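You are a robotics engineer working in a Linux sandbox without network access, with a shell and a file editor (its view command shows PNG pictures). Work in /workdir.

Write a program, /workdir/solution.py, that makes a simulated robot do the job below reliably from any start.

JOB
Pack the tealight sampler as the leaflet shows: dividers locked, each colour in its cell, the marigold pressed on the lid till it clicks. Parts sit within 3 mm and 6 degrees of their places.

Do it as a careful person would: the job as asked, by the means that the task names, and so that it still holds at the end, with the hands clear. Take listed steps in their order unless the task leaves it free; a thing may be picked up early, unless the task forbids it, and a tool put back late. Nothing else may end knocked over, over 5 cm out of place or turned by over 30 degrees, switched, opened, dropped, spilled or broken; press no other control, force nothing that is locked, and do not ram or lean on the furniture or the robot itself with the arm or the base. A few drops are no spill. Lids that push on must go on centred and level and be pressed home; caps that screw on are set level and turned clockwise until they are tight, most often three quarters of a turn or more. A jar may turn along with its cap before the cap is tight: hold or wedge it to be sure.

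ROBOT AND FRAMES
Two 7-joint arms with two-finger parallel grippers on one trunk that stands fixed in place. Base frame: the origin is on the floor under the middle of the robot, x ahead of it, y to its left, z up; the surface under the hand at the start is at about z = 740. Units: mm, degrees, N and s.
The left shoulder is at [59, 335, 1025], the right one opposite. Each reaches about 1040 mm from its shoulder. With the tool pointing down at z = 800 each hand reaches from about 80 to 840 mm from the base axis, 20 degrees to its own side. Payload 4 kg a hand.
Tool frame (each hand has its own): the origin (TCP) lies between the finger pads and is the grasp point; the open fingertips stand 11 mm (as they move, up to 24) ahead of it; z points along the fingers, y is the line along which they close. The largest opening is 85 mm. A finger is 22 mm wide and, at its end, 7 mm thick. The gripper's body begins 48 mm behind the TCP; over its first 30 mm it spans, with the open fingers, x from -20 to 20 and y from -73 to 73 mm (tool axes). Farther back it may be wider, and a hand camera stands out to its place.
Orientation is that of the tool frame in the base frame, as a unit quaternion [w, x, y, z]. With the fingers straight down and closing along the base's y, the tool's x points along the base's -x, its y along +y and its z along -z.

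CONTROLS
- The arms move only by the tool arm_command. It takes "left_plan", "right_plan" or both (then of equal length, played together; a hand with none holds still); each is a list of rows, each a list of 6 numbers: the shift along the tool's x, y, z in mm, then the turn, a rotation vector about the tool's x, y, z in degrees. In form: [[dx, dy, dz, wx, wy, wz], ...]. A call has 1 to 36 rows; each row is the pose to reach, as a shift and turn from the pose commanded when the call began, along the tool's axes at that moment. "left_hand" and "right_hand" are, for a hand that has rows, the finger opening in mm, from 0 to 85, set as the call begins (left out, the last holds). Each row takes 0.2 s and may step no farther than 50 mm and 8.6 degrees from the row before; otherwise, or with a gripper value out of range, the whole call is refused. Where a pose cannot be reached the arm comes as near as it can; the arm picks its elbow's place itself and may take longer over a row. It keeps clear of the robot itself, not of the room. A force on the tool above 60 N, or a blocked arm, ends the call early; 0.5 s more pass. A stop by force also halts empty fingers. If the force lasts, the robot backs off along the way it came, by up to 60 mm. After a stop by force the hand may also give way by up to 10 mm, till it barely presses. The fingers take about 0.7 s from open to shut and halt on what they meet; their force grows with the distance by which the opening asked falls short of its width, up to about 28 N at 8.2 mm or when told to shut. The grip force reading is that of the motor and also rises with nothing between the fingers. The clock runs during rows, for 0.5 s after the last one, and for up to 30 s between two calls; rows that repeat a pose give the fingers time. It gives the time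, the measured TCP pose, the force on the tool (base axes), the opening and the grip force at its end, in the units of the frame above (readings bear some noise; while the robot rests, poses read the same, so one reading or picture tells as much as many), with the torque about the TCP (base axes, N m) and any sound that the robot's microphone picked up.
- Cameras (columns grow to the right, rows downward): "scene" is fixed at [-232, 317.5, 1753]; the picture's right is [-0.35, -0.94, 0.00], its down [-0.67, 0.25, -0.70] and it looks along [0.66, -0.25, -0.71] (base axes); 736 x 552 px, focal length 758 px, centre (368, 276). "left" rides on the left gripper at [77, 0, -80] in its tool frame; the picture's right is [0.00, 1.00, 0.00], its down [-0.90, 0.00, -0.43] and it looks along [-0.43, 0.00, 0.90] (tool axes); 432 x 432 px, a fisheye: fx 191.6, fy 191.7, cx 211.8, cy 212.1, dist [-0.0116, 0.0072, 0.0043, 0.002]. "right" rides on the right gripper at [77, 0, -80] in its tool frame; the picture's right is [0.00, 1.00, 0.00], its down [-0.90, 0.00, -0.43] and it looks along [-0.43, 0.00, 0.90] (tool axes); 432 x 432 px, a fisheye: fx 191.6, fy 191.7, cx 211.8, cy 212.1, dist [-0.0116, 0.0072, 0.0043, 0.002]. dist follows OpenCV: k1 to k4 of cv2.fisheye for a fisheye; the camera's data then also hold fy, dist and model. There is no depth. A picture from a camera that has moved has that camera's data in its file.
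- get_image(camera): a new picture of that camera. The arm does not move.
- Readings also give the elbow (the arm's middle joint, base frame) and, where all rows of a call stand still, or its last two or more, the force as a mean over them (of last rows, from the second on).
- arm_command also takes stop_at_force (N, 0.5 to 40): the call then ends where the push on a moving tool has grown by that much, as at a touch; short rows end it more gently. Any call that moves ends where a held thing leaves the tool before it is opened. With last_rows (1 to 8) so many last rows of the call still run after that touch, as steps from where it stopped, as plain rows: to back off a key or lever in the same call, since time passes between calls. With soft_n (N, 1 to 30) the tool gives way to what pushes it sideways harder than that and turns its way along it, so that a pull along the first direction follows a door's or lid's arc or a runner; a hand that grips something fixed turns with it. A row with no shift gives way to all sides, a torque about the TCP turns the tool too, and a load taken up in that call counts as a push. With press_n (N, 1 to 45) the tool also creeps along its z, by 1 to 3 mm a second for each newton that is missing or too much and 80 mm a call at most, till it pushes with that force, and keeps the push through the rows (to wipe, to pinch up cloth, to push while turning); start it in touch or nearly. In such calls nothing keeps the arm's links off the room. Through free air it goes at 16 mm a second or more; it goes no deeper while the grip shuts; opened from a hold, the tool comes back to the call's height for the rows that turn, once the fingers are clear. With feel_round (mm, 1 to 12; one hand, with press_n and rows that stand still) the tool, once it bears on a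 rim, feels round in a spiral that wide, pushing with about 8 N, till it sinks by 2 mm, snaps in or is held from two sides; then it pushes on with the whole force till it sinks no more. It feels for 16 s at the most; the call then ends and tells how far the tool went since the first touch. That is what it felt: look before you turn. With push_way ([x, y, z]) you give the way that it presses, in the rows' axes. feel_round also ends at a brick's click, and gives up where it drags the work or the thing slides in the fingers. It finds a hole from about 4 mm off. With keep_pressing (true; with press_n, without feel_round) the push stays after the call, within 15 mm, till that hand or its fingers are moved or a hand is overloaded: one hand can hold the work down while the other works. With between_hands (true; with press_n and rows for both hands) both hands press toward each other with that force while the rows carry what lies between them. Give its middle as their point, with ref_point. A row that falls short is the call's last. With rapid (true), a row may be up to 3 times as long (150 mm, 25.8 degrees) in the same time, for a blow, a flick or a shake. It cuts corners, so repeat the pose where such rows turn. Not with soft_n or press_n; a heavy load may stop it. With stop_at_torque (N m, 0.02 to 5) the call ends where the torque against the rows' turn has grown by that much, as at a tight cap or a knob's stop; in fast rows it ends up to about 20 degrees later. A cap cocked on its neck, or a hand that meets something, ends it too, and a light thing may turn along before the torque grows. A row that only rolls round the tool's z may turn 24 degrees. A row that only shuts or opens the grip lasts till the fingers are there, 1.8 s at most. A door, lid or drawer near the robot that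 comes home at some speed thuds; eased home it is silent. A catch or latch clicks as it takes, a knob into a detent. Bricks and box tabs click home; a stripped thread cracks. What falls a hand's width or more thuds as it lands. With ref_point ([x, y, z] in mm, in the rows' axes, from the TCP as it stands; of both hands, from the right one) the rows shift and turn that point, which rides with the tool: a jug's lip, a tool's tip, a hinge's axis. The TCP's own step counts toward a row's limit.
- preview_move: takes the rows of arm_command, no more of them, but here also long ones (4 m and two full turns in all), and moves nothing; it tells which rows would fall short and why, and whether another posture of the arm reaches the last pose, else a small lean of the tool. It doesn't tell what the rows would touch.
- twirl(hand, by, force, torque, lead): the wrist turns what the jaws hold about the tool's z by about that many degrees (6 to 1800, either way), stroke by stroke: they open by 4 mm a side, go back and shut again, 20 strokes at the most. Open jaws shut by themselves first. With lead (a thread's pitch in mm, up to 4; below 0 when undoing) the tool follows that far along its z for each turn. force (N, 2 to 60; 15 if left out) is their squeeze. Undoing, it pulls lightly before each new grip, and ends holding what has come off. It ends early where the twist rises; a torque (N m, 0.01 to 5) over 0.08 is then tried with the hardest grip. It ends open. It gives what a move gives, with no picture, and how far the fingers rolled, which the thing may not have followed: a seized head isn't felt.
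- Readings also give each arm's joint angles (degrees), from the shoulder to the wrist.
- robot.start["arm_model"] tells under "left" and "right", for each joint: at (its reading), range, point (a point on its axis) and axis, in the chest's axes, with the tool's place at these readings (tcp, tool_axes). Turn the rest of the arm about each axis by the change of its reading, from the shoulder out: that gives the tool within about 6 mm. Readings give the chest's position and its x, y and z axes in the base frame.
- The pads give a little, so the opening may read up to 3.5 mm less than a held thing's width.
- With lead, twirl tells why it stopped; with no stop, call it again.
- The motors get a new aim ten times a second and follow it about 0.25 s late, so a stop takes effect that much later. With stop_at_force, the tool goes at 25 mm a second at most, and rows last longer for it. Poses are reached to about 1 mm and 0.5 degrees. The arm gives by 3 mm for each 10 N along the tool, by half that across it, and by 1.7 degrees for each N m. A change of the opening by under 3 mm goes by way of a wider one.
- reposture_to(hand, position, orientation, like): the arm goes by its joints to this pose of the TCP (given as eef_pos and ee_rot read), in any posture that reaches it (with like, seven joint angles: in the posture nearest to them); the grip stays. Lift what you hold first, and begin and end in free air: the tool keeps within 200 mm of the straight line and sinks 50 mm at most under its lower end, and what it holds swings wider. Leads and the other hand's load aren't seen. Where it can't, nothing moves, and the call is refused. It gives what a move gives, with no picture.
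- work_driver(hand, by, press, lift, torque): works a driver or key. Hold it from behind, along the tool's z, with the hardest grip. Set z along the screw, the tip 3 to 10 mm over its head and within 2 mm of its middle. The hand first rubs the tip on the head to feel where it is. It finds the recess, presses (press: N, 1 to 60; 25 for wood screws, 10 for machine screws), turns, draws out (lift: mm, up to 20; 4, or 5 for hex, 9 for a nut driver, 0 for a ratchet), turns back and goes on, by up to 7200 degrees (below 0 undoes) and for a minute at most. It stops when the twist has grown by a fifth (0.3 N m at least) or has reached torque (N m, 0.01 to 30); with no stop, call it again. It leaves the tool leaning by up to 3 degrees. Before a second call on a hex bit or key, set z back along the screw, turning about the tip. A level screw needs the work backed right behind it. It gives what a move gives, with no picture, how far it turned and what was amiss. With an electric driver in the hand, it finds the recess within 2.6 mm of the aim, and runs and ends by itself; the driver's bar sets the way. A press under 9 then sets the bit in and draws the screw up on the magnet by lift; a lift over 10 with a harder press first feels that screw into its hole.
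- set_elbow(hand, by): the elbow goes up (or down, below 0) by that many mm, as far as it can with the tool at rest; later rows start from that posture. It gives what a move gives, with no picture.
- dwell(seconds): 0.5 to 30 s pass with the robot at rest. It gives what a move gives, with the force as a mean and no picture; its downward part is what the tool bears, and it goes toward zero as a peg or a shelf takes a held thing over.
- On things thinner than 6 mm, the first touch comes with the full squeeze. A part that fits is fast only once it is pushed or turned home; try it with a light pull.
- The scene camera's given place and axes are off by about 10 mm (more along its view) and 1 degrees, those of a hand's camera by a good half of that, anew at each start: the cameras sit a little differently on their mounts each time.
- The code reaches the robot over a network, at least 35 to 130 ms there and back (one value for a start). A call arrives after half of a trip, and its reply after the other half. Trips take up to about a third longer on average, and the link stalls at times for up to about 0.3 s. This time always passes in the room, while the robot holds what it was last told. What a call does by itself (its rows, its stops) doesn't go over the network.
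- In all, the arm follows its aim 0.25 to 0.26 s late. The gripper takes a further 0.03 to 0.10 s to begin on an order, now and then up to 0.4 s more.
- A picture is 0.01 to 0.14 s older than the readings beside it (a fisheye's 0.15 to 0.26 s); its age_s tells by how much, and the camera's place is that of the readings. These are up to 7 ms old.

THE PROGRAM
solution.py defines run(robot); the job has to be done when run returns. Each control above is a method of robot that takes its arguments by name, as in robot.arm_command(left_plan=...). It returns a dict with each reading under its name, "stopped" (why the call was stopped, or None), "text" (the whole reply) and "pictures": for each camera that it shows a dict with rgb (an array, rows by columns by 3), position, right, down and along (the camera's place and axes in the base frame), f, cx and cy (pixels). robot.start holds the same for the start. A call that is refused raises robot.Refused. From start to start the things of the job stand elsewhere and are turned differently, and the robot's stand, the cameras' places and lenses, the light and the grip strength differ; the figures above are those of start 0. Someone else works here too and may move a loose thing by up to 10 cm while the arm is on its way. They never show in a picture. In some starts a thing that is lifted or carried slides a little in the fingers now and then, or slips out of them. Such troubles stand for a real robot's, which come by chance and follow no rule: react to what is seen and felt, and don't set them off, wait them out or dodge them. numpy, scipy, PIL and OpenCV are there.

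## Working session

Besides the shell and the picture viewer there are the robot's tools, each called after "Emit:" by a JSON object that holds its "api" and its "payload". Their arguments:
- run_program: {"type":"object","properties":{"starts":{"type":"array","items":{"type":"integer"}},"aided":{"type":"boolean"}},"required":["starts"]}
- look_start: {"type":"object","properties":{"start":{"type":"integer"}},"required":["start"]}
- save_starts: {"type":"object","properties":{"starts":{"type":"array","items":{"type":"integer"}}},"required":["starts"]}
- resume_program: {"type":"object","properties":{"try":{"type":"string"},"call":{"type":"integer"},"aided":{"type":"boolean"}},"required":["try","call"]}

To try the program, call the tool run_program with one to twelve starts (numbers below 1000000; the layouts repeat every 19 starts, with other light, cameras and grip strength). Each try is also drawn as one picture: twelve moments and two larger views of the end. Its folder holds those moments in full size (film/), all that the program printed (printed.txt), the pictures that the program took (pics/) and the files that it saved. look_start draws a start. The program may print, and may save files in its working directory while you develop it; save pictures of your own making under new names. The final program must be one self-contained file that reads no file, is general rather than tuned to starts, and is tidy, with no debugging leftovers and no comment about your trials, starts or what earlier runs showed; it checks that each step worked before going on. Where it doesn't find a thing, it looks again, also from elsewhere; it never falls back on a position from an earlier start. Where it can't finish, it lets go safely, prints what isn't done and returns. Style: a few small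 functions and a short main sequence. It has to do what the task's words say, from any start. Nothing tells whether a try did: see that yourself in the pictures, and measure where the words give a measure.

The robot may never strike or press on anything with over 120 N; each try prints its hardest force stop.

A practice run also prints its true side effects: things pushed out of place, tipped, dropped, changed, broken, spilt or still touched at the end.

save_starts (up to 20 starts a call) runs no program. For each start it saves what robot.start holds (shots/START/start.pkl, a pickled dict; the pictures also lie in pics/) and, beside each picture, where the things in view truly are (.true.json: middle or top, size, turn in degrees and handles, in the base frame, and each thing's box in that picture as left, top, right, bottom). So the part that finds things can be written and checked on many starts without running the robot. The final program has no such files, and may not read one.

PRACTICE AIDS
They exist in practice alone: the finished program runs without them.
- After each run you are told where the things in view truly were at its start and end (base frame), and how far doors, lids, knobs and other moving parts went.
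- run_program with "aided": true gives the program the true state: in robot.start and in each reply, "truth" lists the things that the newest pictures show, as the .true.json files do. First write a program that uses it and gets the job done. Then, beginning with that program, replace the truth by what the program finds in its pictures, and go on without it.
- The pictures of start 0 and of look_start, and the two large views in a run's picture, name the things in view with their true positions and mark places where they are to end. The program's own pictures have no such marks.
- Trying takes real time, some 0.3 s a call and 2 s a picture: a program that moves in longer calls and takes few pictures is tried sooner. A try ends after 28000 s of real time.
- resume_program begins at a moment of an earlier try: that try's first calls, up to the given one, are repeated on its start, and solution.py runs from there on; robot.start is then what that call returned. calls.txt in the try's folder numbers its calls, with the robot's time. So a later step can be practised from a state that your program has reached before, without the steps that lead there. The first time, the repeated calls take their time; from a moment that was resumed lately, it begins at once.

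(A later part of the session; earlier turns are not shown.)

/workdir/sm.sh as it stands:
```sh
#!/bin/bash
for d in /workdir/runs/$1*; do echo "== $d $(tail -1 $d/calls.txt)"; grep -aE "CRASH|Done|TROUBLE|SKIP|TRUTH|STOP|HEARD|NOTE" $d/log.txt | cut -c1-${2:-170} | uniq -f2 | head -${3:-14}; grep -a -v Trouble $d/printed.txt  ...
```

Emit:
{"api": "run_program", "payload": {"starts": [0,7,8,9,10,11,13,16,17], "aided": true}}

```text
start 0: the program ran to its end; ended at 258 s after 113 calls; force stops 0; side effects: none; picture: runs/025_start0/film.png
truly, at the start (base frame, mm): sampler tray middle [710.0, -68.0, 758.0], turned -45.0 degrees; long divider middle [590.0, -188.0, 760.0], turned -45.0 degrees; long divider middle [618.0, -160.0, 760.0], turned -45.0 degrees; short divider middle [737.0, -286.0, 760.0], turned 45.0 degrees; short divider middle [767.0, -315.0, 760.0], turned 45.0 degrees; short divider middle [796.0, -345.0, 760.0], turned 45.0 degrees; rose tealight middle [410.0, -4.0, 756.0], turned -66.0 degrees; lavender tealight middle [535.0, -48.0, 756.0], turned -146.0 degrees; mint tealight middle [467.0, 140.0, 756.0], turned 38.0 degrees; rose tealight middle [563.0, 48.0, 756.0], turned 8.0 degrees; lavender tealight middle [315.0, -2.0, 754.0], turned -95.0 degrees; mint tealight middle [411.0, -102.0, 754.0], turned -122.0 degrees; mint tealight middle [551.0, 156.0, 756.0], turned -67.0 degrees; lavender tealight middle [608.0, 224.0, 754.0], turned 94.0 degrees; rose tealight middle [528.0, 278.0, 756.0], turned 44.0 degrees; mint tealight middle [659.0, 113.0, 756.0], turned 149.0 degrees
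truly, at the end (base frame, mm): sampler tray middle [708.0, -62.0, 758.0], turned -44.0 degrees; long divider middle [590.0, -188.0, 760.0], turned -45.0 degrees; long divider middle [618.0, -160.0, 760.0], turned -45.0 degrees; short divider middle [737.0, -286.0, 760.0], turned 45.0 degrees; short divider middle [767.0, -315.0, 760.0], turned 45.0 degrees; short divider middle [796.0, -345.0, 760.0], turned 45.0 degrees; rose tealight middle [410.0, -4.0, 756.0], turned -66.0 degrees; lavender tealight middle [535.0, -48.0, 756.0], turned -146.0 degrees; mint tealight middle [467.0, 140.0, 756.0], turned 38.0 degrees; rose tealight middle [563.0, 48.0, 756.0], turned 8.0 degrees; lavender tealight middle [315.0, -2.0, 754.0], turned -95.0 degrees; mint tealight middle [411.0, -102.0, 754.0], turned -122.0 degrees; mint tealight middle [551.0, 156.0, 756.0], turned -67.0 degrees; lavender tealight middle [608.0, 224.0, 754.0], turned 94.0 degrees; rose tealight middle [528.0, 278.0, 756.0], turned 44.0 degrees; mint tealight middle [659.0, 113.0, 756.0], turned 149.0 degrees

start 7: the program ran to its end; ended at 413 s after 191 calls; force stops 0; side effects: none; picture: runs/025_start7/film.png
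truly, at the start (base frame, mm): sampler tray middle [694.0, 35.0, 758.0], turned 50.0 degrees; long divider middle [590.0, -117.0, 760.0], turned -45.0 degrees; long divider middle [618.0, -89.0, 760.0], turned -45.0 degrees; short divider middle [737.0, -215.0, 760.0], turned 45.0 degrees; short divider middle [767.0, -245.0, 760.0], turned 45.0 degrees; short divider middle [796.0, -274.0, 760.0], turned 45.0 degrees; rose tealight middle [481.0, -98.0, 754.0], turned 41.0 degrees; lavender tealight middle [302.0, 134.0, 756.0], turned -168.0 degrees; mint tealight middle [582.0, 295.0, 756.0], turned 125.0 degrees; rose tealight middle [619.0, 233.0, 756.0], turned 37.0 degrees; lavender tealight middle [530.0, 50.0, 756.0], turned -131.0 degrees; mint tealight middle [483.0, 87.0, 756.0], turned 14.0 degrees; mint tealight middle [533.0, 334.0, 756.0], turned -139.0 degrees; lavender tealight middle [340.0, 57.0, 756.0], turned 136.0 degrees; rose tealight middle [423.0, 275.0, 755.0], turned -126.0 degrees; mint tealight middle [500.0, -32.0, 756.0], turned -131.0 degrees
truly, at the end (base frame, mm): sampler tray middle [688.0, 29.0, 758.0], turned 69.0 degrees; long divider middle [590.0, -117.0, 760.0], turned -45.0 degrees; long divider middle [618.0, -89.0, 760.0], turned -45.0 degrees; short divider middle [737.0, -215.0, 760.0], turned 45.0 degrees; short divider middle [767.0, -245.0, 760.0], turned 45.0 degrees; short divider middle [796.0, -274.0, 760.0], turned 45.0 degrees; rose tealight middle [481.0, -98.0, 754.0], turned 41.0 degrees; lavender tealight middle [302.0, 134.0, 756.0], turned -168.0 degrees; mint tealight middle [582.0, 295.0, 756.0], turned 125.0 degrees; rose tealight middle [619.0, 233.0, 756.0], turned 37.0 degrees; lavender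 tealight middle [530.0, 50.0, 756.0], turned -131.0 degrees; mint tealight middle [483.0, 87.0, 756.0], turned 14.0 degrees; mint tealight middle [533.0, 334.0, 756.0], turned -139.0 degrees; lavender tealight middle [340.0, 57.0, 756.0], turned 136.0 degrees; rose tealight middle [423.0, 275.0, 755.0], turned -126.0 degrees; mint tealight middle [500.0, -32.0, 756.0], turned -131.0 degrees

start 8: the program ran to its end; ended at 224 s after 96 calls; force stops 0; side effects: none; picture: runs/025_start8/film.png
truly, at the start (base frame, mm): sampler tray middle [713.0, 64.0, 758.0], turned 13.0 degrees; long divider middle [582.0, -45.0, 760.0], turned -44.0 degrees; long divider middle [609.0, -16.0, 760.0], turned -44.0 degrees; short divider middle [731.0, -140.0, 760.0], turned 46.0 degrees; short divider middle [761.0, -169.0, 760.0], turned 46.0 degrees; short divider middle [791.0, -198.0, 760.0], turned 46.0 degrees; rose tealight middle [378.0, 285.0, 756.0], turned -152.0 degrees; lavender tealight middle [466.0, 75.0, 756.0], turned 105.0 degrees; mint tealight middle [586.0, 246.0, 756.0], turned -51.0 degrees; rose tealight middle [446.0, 371.0, 756.0], turned -111.0 degrees; lavender tealight middle [512.0, 220.0, 756.0], turned 49.0 degrees; mint tealight middle [599.0, 333.0, 756.0], turned -139.0 degrees; mint tealight middle [655.0, 220.0, 756.0], turned 101.0 degrees; lavender tealight middle [396.0, 105.0, 756.0], turned -101.0 degrees; rose tealight middle [460.0, 253.0, 756.0], turned -170.0 degrees; mint tealight middle [521.0, 112.0, 756.0], turned -37.0 degrees
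truly, at the end (base frame, mm): sampler tray middle [690.0, 92.0, 758.0], turned -6.0 degrees; long divider middle [582.0, -45.0, 760.0], turned -44.0 degrees; long divider middle [609.0, -16.0, 760.0], turned -44.0 degrees; short divider middle [731.0, -140.0, 760.0], turned 46.0 degrees; short divider middle [761.0, -169.0, 760.0], turned 46.0 degrees; short divider middle [788.0, -200.0, 760.0], turned 46.0 degrees; rose tealight middle [378.0, 285.0, 756.0], turned -152.0 degrees; lavender tealight middle [466.0, 75.0, 756.0], turned 105.0 degrees; mint tealight middle [586.0, 246.0, 756.0], turned -51.0 degrees; rose tealight middle [446.0, 371.0, 756.0], turned -111.0 degrees; lavender tealight middle [512.0, 220.0, 756.0], turned 49.0 degrees; mint tealight middle [599.0, 333.0, 756.0], turned -139.0 degrees; mint tealight middle [655.0, 220.0, 756.0], turned 101.0 degrees; lavender tealight middle [396.0, 105.0, 756.0], turned -101.0 degrees; rose tealight middle [460.0, 253.0, 756.0], turned -170.0 degrees; mint tealight middle [521.0, 112.0, 756.0], turned -37.0 degrees

start 9: the program ran to its end; ended at 169 s after 77 calls; force stops 0; side effects: none; picture: runs/025_start9/film.png
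truly, at the start (base frame, mm): sampler tray middle [710.0, -68.0, 758.0], turned -45.0 degrees; long divider middle [590.0, -188.0, 760.0], turned -45.0 degrees; long divider middle [618.0, -160.0, 760.0], turned -45.0 degrees; short divider middle [737.0, -286.0, 760.0], turned 45.0 degrees; short divider middle [767.0, -315.0, 760.0], turned 45.0 degrees; short divider middle [796.0, -345.0, 760.0], turned 45.0 degrees; rose tealight middle [462.0, 102.0, 756.0], turned -129.0 degrees; lavender tealight middle [562.0, 202.0, 756.0], turned -176.0 degrees; mint tealight middle [477.0, 210.0, 756.0], turned -18.0 degrees; rose tealight middle [308.0, 51.0, 756.0], turned 169.0 degrees; lavender tealight middle [455.0, -91.0, 756.0], turned -95.0 degrees; mint tealight middle [626.0, 143.0, 756.0], turned -98.0 degrees; mint tealight middle [383.0, 5.0, 756.0], turned -2.0 degrees; lavender tealight middle [622.0, 59.0, 756.0], turned -125.0 degrees; rose tealight middle [735.0, 56.0, 756.0], turned 52.0 degrees; mint tealight middle [408.0, 187.0, 756.0], turned 70.0 degrees
truly, at the end (base frame, mm): sampler tray middle [710.0, -67.0, 758.0], turned -45.0 degrees; long divider middle [590.0, -188.0, 760.0], turned -45.0 degrees; long divider middle [618.0, -160.0, 760.0], turned -45.0 degrees; short divider middle [737.0, -286.0, 760.0], turned 45.0 degrees; short divider middle [767.0, -315.0, 760.0], turned 45.0 degrees; short divider middle [796.0, -345.0, 760.0], turned 45.0 degrees; rose tealight middle [462.0, 102.0, 756.0], turned -129.0 degrees; lavender tealight middle [562.0, 202.0, 756.0], turned -176.0 degrees; mint tealight middle [477.0, 210.0, 756.0], turned -18.0 degrees; rose tealight middle [308.0, 51.0, 756.0], turned 169.0 degrees; lavender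 tealight middle [455.0, -91.0, 756.0], turned -95.0 degrees; mint tealight middle [627.0, 143.0, 756.0], turned -98.0 degrees; mint tealight middle [383.0, 5.0, 756.0], turned -2.0 degrees; lavender tealight middle [622.0, 59.0, 756.0], turned -125.0 degrees; rose tealight middle [735.0, 56.0, 756.0], turned 52.0 degrees; mint tealight middle [408.0, 187.0, 756.0], turned 70.0 degrees

start 10: the program ran to its end; ended at 147 s after 64 calls; force stops 0; side effects: none; picture: runs/025_start10/film.png
truly, at the start (base frame, mm): sampler tray middle [504.0, 0.0, 758.0], turned -90.0 degrees; long divider middle [334.0, 0.0, 760.0], turned -90.0 degrees; long divider middle [374.0, 0.0, 760.0], turned -90.0 degrees; short divider middle [369.0, -173.0, 760.0], turned 0.0 degrees; short divider middle [369.0, -215.0, 760.0], turned 0.0 degrees; short divider middle [369.0, -257.0, 760.0], turned 0.0 degrees; rose tealight middle [644.0, 275.0, 753.0], turned 119.0 degrees; lavender tealight middle [466.0, 156.0, 756.0], turned 46.0 degrees; mint tealight middle [400.0, 208.0, 756.0], turned 91.0 degrees; rose tealight middle [363.0, 370.0, 756.0], turned 74.0 degrees; lavender tealight middle [479.0, 288.0, 756.0], turned -23.0 degrees; mint tealight middle [283.0, -9.0, 756.0], turned -100.0 degrees; mint tealight middle [547.0, 150.0, 756.0], turned -107.0 degrees; lavender tealight middle [427.0, 394.0, 756.0], turned 133.0 degrees; rose tealight middle [537.0, 375.0, 756.0], turned -16.0 degrees; mint tealight middle [274.0, -85.0, 755.0], turned -3.0 degrees
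truly, at the end (base frame, mm): sampler tray middle [505.0, 1.0, 758.0], turned -90.0 degrees; long divider middle [334.0, 0.0, 760.0], turned -90.0 degrees; long divider middle [374.0, 0.0, 760.0], turned -90.0 degrees; short divider middle [369.0, -173.0, 760.0], turned 0.0 degrees; short divider middle [369.0, -215.0, 760.0], turned 0.0 degrees; short divider middle [369.0, -257.0, 760.0], turned 0.0 degrees; rose tealight middle [644.0, 275.0, 753.0], turned 119.0 degrees; lavender tealight middle [466.0, 156.0, 756.0], turned 46.0 degrees; mint tealight middle [400.0, 208.0, 756.0], turned 91.0 degrees; rose tealight middle [363.0, 370.0, 756.0], turned 74.0 degrees; lavender tealight middle [479.0, 288.0, 756.0], turned -23.0 degrees; mint tealight middle [283.0, -9.0, 756.0], turned -100.0 degrees; mint tealight middle [547.0, 150.0, 756.0], turned -107.0 degrees; lavender tealight middle [427.0, 394.0, 755.0], turned 133.0 degrees; rose tealight middle [537.0, 375.0, 756.0], turned -16.0 degrees; mint tealight middle [274.0, -85.0, 755.0], turned -3.0 degrees

start 11: the program ran to its end; ended at 169 s after 81 calls; force stops 0; side effects: none; picture: runs/025_start11/film.png
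truly, at the start (base frame, mm): sampler tray middle [733.0, -53.0, 758.0], turned -27.0 degrees; long divider middle [590.0, -188.0, 760.0], turned -45.0 degrees; long divider middle [618.0, -160.0, 760.0], turned -45.0 degrees; short divider middle [737.0, -286.0, 760.0], turned 45.0 degrees; short divider middle [767.0, -315.0, 760.0], turned 45.0 degrees; short divider middle [796.0, -345.0, 760.0], turned 45.0 degrees; rose tealight middle [475.0, 16.0, 756.0], turned 16.0 degrees; lavender tealight middle [398.0, 183.0, 754.0], turned 117.0 degrees; mint tealight middle [559.0, 153.0, 756.0], turned -37.0 degrees; rose tealight middle [668.0, 128.0, 756.0], turned 143.0 degrees; lavender tealight middle [605.0, 64.0, 756.0], turned 88.0 degrees; mint tealight middle [549.0, -238.0, 754.0], turned 107.0 degrees; mint tealight middle [393.0, 65.0, 756.0], turned 143.0 degrees; lavender tealight middle [601.0, -288.0, 754.0], turned 106.0 degrees; rose tealight middle [626.0, 213.0, 753.0], turned -106.0 degrees; mint tealight middle [421.0, -91.0, 756.0], turned 167.0 degrees
truly, at the end (base frame, mm): sampler tray middle [734.0, -51.0, 758.0], turned -27.0 degrees; long divider middle [590.0, -188.0, 760.0], turned -45.0 degrees; long divider middle [618.0, -160.0, 760.0], turned -45.0 degrees; short divider middle [737.0, -287.0, 763.0], turned 45.0 degrees; short divider middle [766.0, -317.0, 763.0], turned 46.0 degrees; short divider middle [796.0, -345.0, 760.0], turned 45.0 degrees; rose tealight middle [475.0, 16.0, 756.0], turned 16.0 degrees; lavender tealight middle [398.0, 183.0, 754.0], turned 117.0 degrees; mint tealight middle [559.0, 153.0, 756.0], turned -37.0 degrees; rose tealight middle [668.0, 128.0, 756.0], turned 143.0 degrees; lavender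 tealight middle [605.0, 64.0, 756.0], turned 88.0 degrees; mint tealight middle [549.0, -238.0, 754.0], turned 107.0 degrees; mint tealight middle [393.0, 65.0, 756.0], turned 143.0 degrees; lavender tealight middle [601.0, -288.0, 754.0], turned 106.0 degrees; rose tealight middle [626.0, 213.0, 753.0], turned -106.0 degrees; mint tealight middle [421.0, -91.0, 756.0], turned 167.0 degrees

start 13: the program ran to its end; ended at 226 s after 103 calls; force stops 0; side effects: none; picture: runs/025_start13/film.png
truly, at the start (base frame, mm): sampler tray middle [479.0, -499.0, 758.0], turned 4.0 degrees; long divider middle [280.0, -450.0, 760.0], turned -90.0 degrees; long divider middle [320.0, -450.0, 760.0], turned -90.0 degrees; short divider middle [314.0, -623.0, 760.0], turned 0.0 degrees; short divider middle [314.0, -665.0, 760.0], turned 0.0 degrees; short divider middle [313.0, -707.0, 760.0], turned 0.0 degrees; rose tealight middle [379.0, -100.0, 756.0], turned -169.0 degrees; lavender tealight middle [513.0, -379.0, 756.0], turned 168.0 degrees; mint tealight middle [446.0, -63.0, 756.0], turned 90.0 degrees; rose tealight middle [428.0, -168.0, 756.0], turned 171.0 degrees; lavender tealight middle [506.0, -219.0, 756.0], turned -147.0 degrees; mint tealight middle [223.0, -148.0, 755.0], turned -148.0 degrees; mint tealight middle [529.0, -71.0, 756.0], turned -17.0 degrees; lavender tealight middle [380.0, -339.0, 756.0], turned 68.0 degrees; rose tealight middle [271.0, -84.0, 756.0], turned 27.0 degrees; mint tealight middle [304.0, -578.0, 756.0], turned 163.0 degrees
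truly, at the end (base frame, mm): sampler tray middle [489.0, -492.0, 758.0], turned 4.0 degrees; long divider middle [280.0, -450.0, 760.0], turned -90.0 degrees; long divider middle [320.0, -450.0, 760.0], turned -90.0 degrees; short divider middle [314.0, -623.0, 760.0], turned 0.0 degrees; short divider middle [314.0, -665.0, 760.0], turned 0.0 degrees; short divider middle [313.0, -707.0, 760.0], turned 0.0 degrees; rose tealight middle [379.0, -100.0, 756.0], turned -169.0 degrees; lavender tealight middle [513.0, -379.0, 756.0], turned 168.0 degrees; mint tealight middle [446.0, -63.0, 756.0], turned 90.0 degrees; rose tealight middle [428.0, -168.0, 756.0], turned 171.0 degrees; lavender tealight middle [506.0, -219.0, 756.0], turned -147.0 degrees; mint tealight middle [223.0, -148.0, 755.0], turned -148.0 degrees; mint tealight middle [529.0, -71.0, 756.0], turned -17.0 degrees; lavender tealight middle [380.0, -339.0, 756.0], turned 68.0 degrees; rose tealight middle [271.0, -84.0, 756.0], turned 27.0 degrees; mint tealight middle [304.0, -578.0, 756.0], turned 163.0 degrees

start 16: the program ran to its end; ended at 173 s after 79 calls; force stops 0; side effects: none; picture: runs/025_start16/film.png
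truly, at the start (base frame, mm): sampler tray middle [733.0, -42.0, 758.0], turned 138.0 degrees; long divider middle [590.0, -188.0, 760.0], turned -45.0 degrees; long divider middle [618.0, -160.0, 760.0], turned -45.0 degrees; short divider middle [737.0, -286.0, 760.0], turned 45.0 degrees; short divider middle [767.0, -315.0, 760.0], turned 45.0 degrees; short divider middle [796.0, -345.0, 760.0], turned 45.0 degrees; rose tealight middle [414.0, 175.0, 756.0], turned -28.0 degrees; lavender tealight middle [600.0, -69.0, 756.0], turned 104.0 degrees; mint tealight middle [570.0, 295.0, 748.0], turned -123.0 degrees; rose tealight middle [653.0, 105.0, 756.0], turned -13.0 degrees; lavender tealight middle [465.0, 235.0, 756.0], turned 49.0 degrees; mint tealight middle [485.0, 154.0, 756.0], turned -138.0 degrees; mint tealight middle [523.0, -216.0, 753.0], turned 48.0 degrees; lavender tealight middle [613.0, 47.0, 756.0], turned -58.0 degrees; rose tealight middle [532.0, 92.0, 756.0], turned 98.0 degrees; mint tealight middle [584.0, 124.0, 756.0], turned -48.0 degrees
truly, at the end (base frame, mm): sampler tray middle [732.0, -41.0, 758.0], turned 138.0 degrees; long divider middle [590.0, -188.0, 760.0], turned -45.0 degrees; long divider middle [618.0, -160.0, 760.0], turned -45.0 degrees; short divider middle [737.0, -286.0, 760.0], turned 45.0 degrees; short divider middle [767.0, -315.0, 760.0], turned 45.0 degrees; short divider middle [796.0, -345.0, 760.0], turned 45.0 degrees; rose tealight middle [414.0, 175.0, 756.0], turned -28.0 degrees; lavender tealight middle [600.0, -69.0, 756.0], turned 104.0 degrees; mint tealight middle [570.0, 295.0, 748.0], turned -123.0 degrees; rose tealight middle [653.0, 105.0, 756.0], turned -13.0 degrees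; lavender tealight middle [465.0, 235.0, 756.0], turned 49.0 degrees; mint tealight middle [485.0, 154.0, 756.0], turned -138.0 degrees; mint tealight middle [523.0, -216.0, 753.0], turned 48.0 degrees; lavender tealight middle [613.0, 47.0, 756.0], turned -58.0 degrees; rose tealight middle [532.0, 92.0, 756.0], turned 98.0 degrees; mint tealight middle [584.0, 124.0, 756.0], turned -48.0 degrees

start 17: the program ran to its end; ended at 216 s after 104 calls; force stops 0; side effects: none; picture: runs/025_start17/film.png
truly, at the start (base frame, mm): sampler tray middle [743.0, -71.0, 758.0], turned 125.0 degrees; long divider middle [590.0, -188.0, 760.0], turned -45.0 degrees; long divider middle [618.0, -160.0, 760.0], turned -45.0 degrees; short divider middle [737.0, -286.0, 760.0], turned 45.0 degrees; short divider middle [767.0, -315.0, 760.0], turned 45.0 degrees; short divider middle [796.0, -345.0, 760.0], turned 45.0 degrees; rose tealight middle [582.0, 77.0, 756.0], turned -105.0 degrees; lavender tealight middle [506.0, 135.0, 756.0], turned 71.0 degrees; mint tealight middle [484.0, 255.0, 756.0], turned -107.0 degrees; rose tealight middle [314.0, 33.0, 756.0], turned -139.0 degrees; lavender tealight middle [662.0, 120.0, 756.0], turned 117.0 degrees; mint tealight middle [544.0, -26.0, 756.0], turned -84.0 degrees; mint tealight middle [425.0, -108.0, 755.0], turned 164.0 degrees; lavender tealight middle [512.0, -197.0, 755.0], turned 69.0 degrees; rose tealight middle [457.0, -17.0, 756.0], turned 91.0 degrees; mint tealight middle [404.0, 165.0, 756.0], turned -110.0 degrees
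truly, at the end (base frame, mm): sampler tray middle [710.0, -94.0, 758.0], turned 135.0 degrees; long divider middle [590.0, -188.0, 760.0], turned -45.0 degrees; long divider middle [618.0, -160.0, 760.0], turned -45.0 degrees; short divider middle [737.0, -286.0, 760.0], turned 45.0 degrees; short divider middle [767.0, -315.0, 760.0], turned 45.0 degrees; short divider middle [796.0, -345.0, 760.0], turned 45.0 degrees; rose tealight middle [582.0, 77.0, 756.0], turned -105.0 degrees; lavender tealight middle [506.0, 135.0, 756.0], turned 71.0 degrees; mint tealight middle [484.0, 255.0, 756.0], turned -107.0 degrees; rose tealight middle [314.0, 33.0, 756.0], turned -139.0 degrees; lavender tealight middle [662.0, 120.0, 756.0], turned 117.0 degrees; mint tealight middle [544.0, -26.0, 756.0], turned -84.0 degrees; mint tealight middle [425.0, -108.0, 755.0], turned 164.0 degrees; lavender tealight middle [512.0, -198.0, 755.0], turned 69.0 degrees; rose tealight middle [457.0, -17.0, 756.0], turned 91.0 degrees; mint tealight middle [404.0, 165.0, 756.0], turned -110.0 degrees
```

```bash
cd /workdir && ./sm.sh 025 170 12; for s in 0 7 13 17; do echo "=== $s"; grep -a -A200 "STEP close_lid" runs/025_start$s/log.txt | grep -avE "search|PRINT" | awk '!/fit <genexpr>/ || $1!=p {print} /fit <genexpr>/{p=$1}' | cut -c1-150 | head -60; done
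```

```text
== /workdir/runs/025_start0 113 258.3 s get_image
  76  190 TROUBLE the marigold did not click [ 25  60  -3  56   3  64 -12]
 109  253    HEARD snap 
 113  258 PRINT Done.
 113  258 NOTE cpu 30 {'t_arm': 354, 't_rep': 7, 't_get': 68, 't_set': 21}
== /workdir/runs/025_start10 64 146.7 s get_image
  60  142    HEARD snap 
  64  147 PRINT Done.
  64  147 NOTE cpu 18 {'t_arm': 168, 't_rep': 8, 't_get': 49, 't_set': 7}
== /workdir/runs/025_start11 81 169.3 s get_image
  76  162    HEARD snap 
  81  169 PRINT Done.
  81  169 NOTE cpu 22 {'t_arm': 208, 't_rep': 8, 't_get': 52, 't_set': 15}
== /workdir/runs/025_start13 103 225.6 s get_image
  65  158 TROUBLE the marigold did not click [-31  39  10 103 -22  50 -31]
  99  221    HEARD snap 
 103  226 PRINT Done.
 103  226 NOTE cpu 25 {'t_arm': 285, 't_rep': 7, 't_get': 65, 't_set': 19}
== /workdir/runs/025_start16 79 173.0 s get_image
  74  165    HEARD snap 
  79  173 PRINT Done.
  79  173 NOTE cpu 21 {'t_arm': 202, 't_rep': 8, 't_get': 48, 't_set': 17}
== /workdir/runs/025_start17 104 216.3 s get_image
 100  211    HEARD snap 
 104  216 PRINT Done.
 104  216 NOTE cpu 25 {'t_arm': 265, 't_rep': 8, 't_get': 55, 't_set': 16}
== /workdir/runs/025_start7 191 413.4 s arm_command
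  77  179 TROUBLE the arm did not get where it was sent [ -6  87 -13  18   8  19   6]
  99  226 TROUBLE the arm did not get where it was sent [ -6  87 -13  19   9  19   4]
 122  274 TROUBLE the arm did not get where it was sent [ -6  88 -16  18  12  19   4]
 144  320 TROUBLE the arm did not get where it was sent [ -6  88 -16  18  12  20   4]
 166  364 TROUBLE the arm did not get where it was sent [ -6  87 -14  20  11  18   4]
 189  410 TROUBLE the marigold is out of reach [ -7  88 -16  19  13  18   4]
 189  410 TROUBLE press_marigold [ -7  88 -16  19  13  18   4]
 191  413 NOTE cpu 55 {'t_arm': 502, 't_rep': 7, 't_get': 126, 't_set': 25}
== /workdir/runs/025_start8 96 224.2 s arm_command
  44  106 TROUBLE the arm did not get where it was sent [  4  81 -10  17 -17  50  44]
  45  109 TROUBLE the arm did not get where it was sent [  4  82 -10  18 -17  49  44]
  68  159 TROUBLE the arm did not get where it was sent [  0  78 -19  30 -15  38  51]
  69  162 TROUBLE the arm did not get where it was sent [  0  78 -19  31 -15  37  51]
  93  217 TROUBLE the arm did not get where it was sent [  4  76  -3  31 -36  40  58]
  94  220 TROUBLE the arm did not get where it was sent [  5  77   0  32 -39  39  59]
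  94  220 TROUBLE close_lid [  5  77   0  32 -39  39  59]
  95  223 TROUBLE the arm did not get where it was sent [  4  76  -1  30 -38  41  58]
  96  224 NOTE cpu 44 {'t_arm': 264, 't_rep': 7, 't_get': 55, 't_set': 11}
== /workdir/runs/025_start9 77 169.4 s get_image
  73  164    HEARD snap 
  77  169 PRINT Done.
  77  169 NOTE cpu 22 {'t_arm': 192, 't_rep': 8, 't_get': 46, 't_set': 12}
=== 0
  24   60 STEP close_lid
  24   60 PICK lid
  24   60   plan lean 60 skew -15 span 718 effort 1.0
  26   74   fit <genexpr> lid q0.84 [1007 -262  762   49    3] d [ 0.9  0.3 -1.4  3.   1.8 -1.8]  
  26   74   plan lean 57 skew -20 span 717 effort 0.5
  29   80   fit <genexpr> lid q0.77 [1007 -262  762   49    4] d [-0.2  0.1  0.  -0.1  0.3 -0.1]  
  29   80   plan lean 57 skew -20 span 717 effort 0.5
  31   85   touch 3 left -0.1  err [-0.3 -0.3 -0.3 -0.2  0.1 -0. ] gap 43.6 q [  6  27 -69  36  78]
  35   97   touch 3 left 0.0 stopped err [ 0.3 -0.5  0.4 -0.2 -0.3 -0.1] gap 17.5 q [ 77  37 -25  46 -72]
  37   99 PICK lid
  37   99   plan lean 40 skew 5 span 717 effort 0.5
  40  107   fit <genexpr> lid q0.89 [ 914 -227  763  -39    1] d [-0.8 -0.4 -0.3 -0.4 -0.6 -0.4]  
  40  107   plan lean 41 skew 5 span 718 effort 0.5
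  42  110   fit <genexpr> lid q0.84 [ 914 -227  763  -40    1] d [ 0.1 -0.1  0.  -0.   0.  -0.1]  
  42  110   plan lean 41 skew 5 span 718 effort 0.6
  44  115   touch 3 left 0.8  err [ 1.1 -0.3 -0.1 -0.2  0.2  0.1] gap 44.6 q [ -2  24  42  56 -70]
  48  122   fit measure_load lid q0.88 [710 -69 793 -45   1] d [ 0.8 -0.2  0.3  0.4  0.4 -0.4]  
  50  129   sway 2.5 left -0.8 err [-0.4  0.3  0.8  0.2 -0.1 -0.1] gap 15.9
  51  132    FORCE [-3.3, -1.3, 14.6]
  51  132   sway 15 left -1.7 err [-0.7 -0.3  1.7  0.3  0.6  0.3] gap 15.9
  58  145   fit <genexpr> lid q0.90 [711 -67 770 136   0] d [-0.1 -0.5 -0.1  0.   0.2  0.6]  
  58  145 STEP press_marigold
  63  153 PICK marigold
  63  153   plan lean 0 skew 0 span 583 effort 0.0
  65  156   fit pick marig q0.92 [ 640 -312  755    0    0] d [-0.6 -1.2]  
  65  156   plan lean 0 skew 0 span 583 effort 0.0
  67  159   fit measure_disc marig q0.90 [ 640 -312  755    0    0] d [-0.4 -0.1]  
  67  159   plan lean 0 skew 0 span 583 effort 0.0
  69  163   touch 3 left -0.6  err [ 0.3  1.7  0.6 -0.2  0.2 -0. ] gap 56.3 q [-5 76  6 51 15]
  73  169   fit still_there lid q0.92 [710 -68 770 136   0] d [-0.1  0.2 -0. ]  
  75  172   touch 3 left 0.5 stopped err [-0.1 -0.9 -0.5 -0.  -0.   0.4] gap 41.1 q [ -3  57   3  64 -12]
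  76  190    FORCE [-3.7, -3.0, 9.1]
  76  190 TROUBLE the marigold did not click [ 25  60  -3  56   3  64 -12]
  78  196   touch 3 left -0.1 stopped err [ 0.4 -0.   0.1  0.1  0.   0.2] gap 41.1 q [ -3  80   3  49 -25]
  93  225   fit <genexpr> lid q0.90 [708 -61 770 136   0] d [1.7 1.9 0.1 0.  0.  1. ]  
  97  234 PICK marigold
  97  234   plan lean 0 skew 0 span 567 effort 0.0
  99  238   fit pick marig q0.90 [472  53 755   0   0] d [ 0.4 -0.1]  
  99  238   plan lean 0 skew 0 span 565 effort 0.0
 101  241   fit measure_disc marig q0.89 [472  52 755   0   0] d [-0.5 -0.4]  
 101  241   plan lean 0 skew 0 span 565 effort 0.0
 103  244   touch 3 left 0.5  err [-0.1 -0.4 -0.5  0.  -0.  -0.1] gap 56.2 q [ -3  80   3  48 -25]
 107  250   fit still_there lid q0.90 [708 -61 770 136   0] d [-0.1  0.2 -0. ]  
 109  253    HEARD snap 
 109  253   touch 3 left 0.3 stopped err [-0.4  0.  -0.3 -0.2 -0.1  0.2] gap 40.8 q [ -2  57   2  64 -11]
 113  258 NOTE cpu 30 {'t_arm': 354, 't_rep': 7, 't_get': 68, 't_set': 21}
=== 7
  34   85 STEP close_lid
  34   85 PICK lid
  34   85   plan lean 50 skew 10 span 720 effort 0.9
  36   91   fit <genexpr> lid q0.92 [ 912 -156  764  135    0] d [ 1.3  0.5  0.7 -0.   0.3  0.2]  
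  36   91   plan lean 50 skew 10 span 720 effort 0.7
  39   97   fit <genexpr> lid q0.87 [ 911 -156  764  135    0] d [-0.   0.1 -0.  -0.1  0.  -0. ]  
  39   97   plan lean 50 skew 10 span 720 effort 0.7
  41  102   touch 3 left 1.1  err [ 1.8 -0.9  0.5  0.2 -0.1 -0.2] gap 44.6 q [ 22  23  28  54 -79]
  46  110   touch 3 left 0.6 stopped err [-0.2  0.1 -1.2  0.1  0.2  0.1] gap 15.9 q [ 24  20  27  64 -85]
  48  113 PICK lid
  48  113   plan lean 40 skew 5 span 723 effort 0.8
  51  117   fit <genexpr> lid q0.91 [ 871 -115  764  139    0] d [-0.5  0.3  0.7 -0.1  0.4  1.1]  
  51  117   plan lean 40 skew 5 span 724 effort 0.8
  53  121   fit <genexpr> lid q0.84 [ 871 -116  764  139    0] d [-0.2 -0.   0.3  0.2  0.  -0. ]  
  53  121   plan lean 40 skew 5 span 725 effort 0.9
  55  127   touch 3 left -0.3  err [-0.6  0.2 -0.1 -0.2  0.2 -0. ] gap 44.4 q [ 17  20  22  63 -74]
  59  136   fit measure_load lid q0.84 [ 687   33  792 -111    2] d [-4.   0.2 -1.8  0.  -1.3 -0.3]  
  61  144   sway 2.5 left 2.8 err [ 2.2 -0.1 -1.7  0.  -0.1 -0. ] gap 15.9
  62  147    FORCE [-4.2, -3.5, 13.8]
  62  147   sway 15 left 1.6 err [ 2.   0.4 -0.3 -0.4  0.5 -0. ] gap 15.9
  70  165   fit <genexpr> lid q0.89 [689  30 770  69   1] d [ 0.1 -0.4  0.1  0.5  0.3  0.1]  
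  70  165 STEP press_marigold
  74  171 PICK marigold
  74  171   plan lean 55 skew 0 span 724 effort 1.4
  76  177   fit pick marig q0.94 [1046 -383  747    0    0] d [ 5.  -0.7]  
  76  177   plan lean 55 skew 0 span 727 effort 1.4
  77  179 TROUBLE the arm did not get where it was sent [ -6  87 -13  18   8  19   6]
  92  209   fit <genexpr> lid q0.89 [689  29 771  69   0] d [-3.1  1.1  0.5  0.3  0.3  0.1]  
  96  218 PICK marigold
  96  218   plan lean 55 skew 0 span 724 effort 1.4
  98  223   fit pick marig q0.96 [1046 -383  747    0    0] d [ 3.  -0.1]  
  98  223   plan lean 55 skew 0 span 727 effort 1.4
  99  226 TROUBLE the arm did not get where it was sent [ -6  87 -13  19   9  19   4]
 115  257   fit <genexpr> lid q0.90 [689  30 771  69   0] d [-3.   1.2  0.5  0.3  0.2  0. ]  
 119  265 PICK marigold
 119  265   plan lean 55 skew 0 span 724 effort 1.4
 121  271   fit pick marig q0.94 [1046 -383  747    0    0] d [ 3.1 -1. ]  
 121  271   plan lean 55 skew 0 span 727 effort 1.4
 122  274 TROUBLE the arm did not get where it was sent [ -6  88 -16  18  12  19   4]
 137  302   fit <genexpr> lid q0.90 [689  29 770  69   0] d [4.1 0.5 0.1 0.3 0.1 0. ]  
 141  311 PICK marigold
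 141  311   plan lean 55 skew 0 span 724 effort 1.4
 143  317   fit pick marig q0.96 [1047 -383  747    0    0] d [ 3.2 -1.1]  
 143  317   plan lean 55 skew 0 span 727 effort 1.4
 144  320 TROUBLE the arm did not get where it was sent [ -6  88 -16  18  12  20   4]
 159  348   fit <genexpr> lid q0.90 [689  30 771  69   0] d [4.3 0.4 0.4 0.3 0.2 0. ]  
 163  356 PICK marigold
 163  356   plan lean 55 skew 0 span 724 effort 1.4
 165  361   fit pick marig q0.96 [1046 -383  747    0    0] d [ 2.8 -1.2]  
 165  361   plan lean 55 skew 0 span 726 effort 1.4
 166  364 TROUBLE the arm did not get where it was sent [ -6  87 -14  20  11  18   4]
 181  393   fit <genexpr> lid q0.90 [689  29 771  69   0] d [-3.1  1.2  0.3  0.3  0.3  0. ]  
 185  402 PICK marigold
 185  402   plan lean 55 skew 0 span 727 effort 1.5
 187  407   fit pick marig q0.95 [1046 -383  747    0    0] d [ 3.4 -1.1]  
 187  407   plan lean 55 skew 0 span 726 effort 1.4
 189  410   fit measure_disc marig q0.17 [1046 -384  747    0    0] d [ 0.2 -0.4]  
 189  410   fit <genexpr> marig q0.41 [1054 -385  734  -45    5] d [  6.6   4.5 -19.4   2.7  -4.1]  
 189  410 TROUBLE the marigold is out of reach [ -7  88 -16  19  13  18   4]
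 189  410 TROUBLE press_marigold [ -7  88 -16  19  13  18   4]
=== 13
  26   62 STEP close_lid
  26   62 PICK lid
  26   62   plan lean 0 skew 0 span 640 effort 0.2
  28   74   fit <genexpr> lid q0.86 [ 456 -822  762  162    0] d [-1.5  0.3 -1.2 -0.2 -0.2 -0.2]  
  28   74   plan lean -0 skew 0 span 636 effort 0.0
  30   78   fit <genexpr> lid q0.86 [ 456 -822  763  162    1] d [-0.5  0.   0.7  0.1 -0.5  0. ]  
  30   78   plan lean -0 skew 0 span 639 effort 0.0
  32   83   touch 3 left 0.2  err [-0.4  1.5 -0.2 -0.1 -0.1 -0.1] gap 43.9 q [ 18  60 -16  64  42]
  36   89   fit measure_load lid q0.87 [ 478 -499  792 -176    0] d [-0.  -0.2  0.8  0.2  0.4  0. ]  
  38   96   sway 2.5 left 0.5 err [-0.5 -0.1 -0.5  0.1 -0.   0. ] gap 15.8
  39  100    FORCE [-2.8, 0.8, 12.8]
  39  100   sway 15 left -0.2 err [-0.3  0.1  0.2 -0.2 -0.   0. ] gap 15.8
  46  113   fit <genexpr> lid q0.85 [ 478 -499  769    3    0] d [-0.3 -0.3 -1.   0.   0.3 -0.1]  
  46  113 STEP press_marigold
  50  119 PICK marigold
  50  119   plan lean -27 skew 0 span 694 effort 0.2
  52  122   fit pick marig q0.85 [ 257 -847  753  -90   17] d [ 0.3 -1.1]  
  52  122   plan lean -27 skew 0 span 689 effort 0.0
  55  126   fit measure_disc marig q0.67 [ 257 -847  753  -90   17] d [-0.1 -0.3]  
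  55  126   fit <genexpr> marig q0.76 [ 257 -846  753  -90    2] d [-0.6  0.3  0.2 -1.7  1. ]  
  55  126   plan lean -15 skew 0 span 630 effort 0.0
  58  132   touch 3 left -0.3  err [-0.1 -1.1  0.3 -0.2  0.2  0. ] gap 56.1 q [ 16  63 -18  74  -9]
  62  138   fit still_there lid q0.89 [ 479 -498  770    3    0] d [ 0.5  0.7 -0. ]  
  64  141   touch 3 left 8.3 stopped err [-2.3 -1.2 -8.  -0.3  0.1  0.2] gap 41.0 q [ 10 102 -22  52 -31]
  65  158    FORCE [-3.7, -3.4, 7.8]
  65  158 TROUBLE the marigold did not click [-31  39  10 103 -22  50 -31]
  67  163   touch 3 left 6.1 stopped err [-3.9 -0.3 -5.3 -0.1 -0.4 -0.2] gap 41.0 q [ 14  87 -26  58 -34]
  83  195   fit <genexpr> lid q0.85 [ 488 -491  769    4    0] d [-0.  -1.  -1.1 -0.1  0.4  0.7]  
  87  204 PICK marigold
  87  204   plan lean 0 skew 0 span 496 effort 0.0
  89  206   fit pick marig q0.96 [ 436 -647  755    0    0] d [-0.5  0.6]  
  89  206   plan lean 0 skew 0 span 495 effort 0.0
  91  209   fit measure_disc marig q0.91 [ 436 -647  755    0    0] d [-0.4  0.3]  
  91  209   plan lean 0 skew 0 span 495 effort 0.0
  93  213   touch 3 left 1.3  err [ 0.8 -0.6 -1.3 -0.1  0.1 -0.2] gap 56.4 q [ 5 97 -6 39 15]
  97  218   fit still_there lid q0.83 [ 488 -491  770    4    0] d [-0.4 -0.1  0. ]  
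  99  221    HEARD snap 
  99  221   touch 3 left 1.4 stopped err [ 1.   1.2 -1.4 -0.2 -0.2 -0.2] gap 40.0 q [  0 110   0  34  22]
 103  226 NOTE cpu 25 {'t_arm': 285, 't_rep': 7, 't_get': 65, 't_set': 19}
=== 17
  37   92 STEP close_lid
  37   92 PICK lid
  37   92   plan lean 50 skew 0 span 721 effort 0.8
  39   97   fit <genexpr> lid q0.83 [1000 -261  762  160    0] d [ 1.2  0.  -0.6  0.1 -0.   0.8]  
  39   97   plan lean 50 skew 5 span 713 effort 0.4
  42  103   fit <genexpr> lid q0.76 [1000 -261  762  160    0] d [ 0.1 -0.   0.1 -0.2 -0.2  0.1]  
  42  103   plan lean 50 skew 5 span 713 effort 0.4
  44  108   touch 3 left -0.6  err [-0.4 -0.6  0.5  0.  -0.2 -0. ] gap 44.2 q [  7  28  30  30 -50]
  48  116   touch 3 left -0.2 stopped err [-0.2 -1.9  0.1  0.   0.  -0.1] gap 16.1 q [ 21  29  31  52 -82]
  50  119 PICK lid
  50  119   plan lean 40 skew 5 span 716 effort 0.5
  53  123   fit <genexpr> lid q0.91 [ 912 -226  763  140    1] d [ 0.4  0.2  0.4  0.2  0.7 -1. ]  
  53  123   plan lean 41 skew 5 span 716 effort 0.5
  55  127   fit <genexpr> lid q0.84 [ 912 -226  763  140    1] d [-0.  -0.1 -0.1 -0.1 -0.   0.1]  
  55  127   plan lean 41 skew 5 span 716 effort 0.5
  57  133   touch 3 left -0.0  err [-0.2 -0.5 -0.1  0.2 -0.2  0.2] gap 44.4 q [ 13  27  25  53 -67]
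  61  138   fit measure_load lid q0.89 [710 -96 793 134   1] d [-1.5  0.4  0.4  0.3 -0.6 -0.9]  
  63  146   sway 2.5 left -0.5 err [-0.1 -0.2  0.5  0.  -0.   0. ] gap 16.0
  64  149    FORCE [-2.6, -1.5, 14.1]
  64  149   sway 15 left -1.2 err [-0.5 -0.5  1.1  0.2  0.7  0.2] gap 16.0
  71  162   fit <genexpr> lid q0.91 [710 -94 771 135   0] d [ 0.4 -0.   0.8  0.2  0.2 -0. ]  
  71  162 STEP press_marigold
  76  170 PICK marigold
  76  170   plan lean 35 skew 0 span 698 effort 0.1
  78  174   fit pick marig q0.92 [ 932 -455  747    0    0] d [3.3 0.2]  
  78  174   plan lean 35 skew 0 span 698 effort 0.1
  80  177   fit measure_disc marig q0.93 [ 932 -455  747    0    0] d [0.1 0.1]  
  80  177   plan lean 35 skew 0 span 698 effort 0.1
  82  181   touch 3 left 0.6  err [ 0.7  0.2 -0.3  0.1  0.   0.2] gap 56.3 q [-1 37  3 34 -4]
  86  190   touch 3 left -0.5 stopped err [ 0.5 -0.2  0.9 -0.   0.1  0. ] gap 40.3 q [ 20  68   4  21 -37]
  88  192 PICK marigold
  88  192   plan lean 15 skew 0 span 699 effort 0.1
  90  196   fit pick marig q0.94 [ 832 -428  755    0    0] d [-0.6 -0.4]  
  90  196   plan lean 15 skew 0 span 700 effort 0.1
  92  198   fit measure_disc marig q0.91 [ 832 -428  755    0    0] d [-0.4 -0. ]  
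  92  198   plan lean 15 skew 0 span 700 effort 0.1
  94  201   touch 3 left 1.1  err [ 1.3  0.6 -0.8 -0.1 -0.   0.2] gap 55.9 q [ 0 35  1 59 -4]
  98  207   fit still_there lid q0.88 [709 -94 770 135   0] d [ 0.8 -0.4  0.1]  
 100  211    HEARD snap 
 100  211   touch 3 left 0.6 stopped err [ 0.  -0.3 -0.6  0.4 -0.2 -0. ] gap 40.8 q [  3  43   3  58 -26]
 104  216 NOTE cpu 25 {'t_arm': 265, 't_rep': 8, 't_get': 55, 't_set': 16}
```

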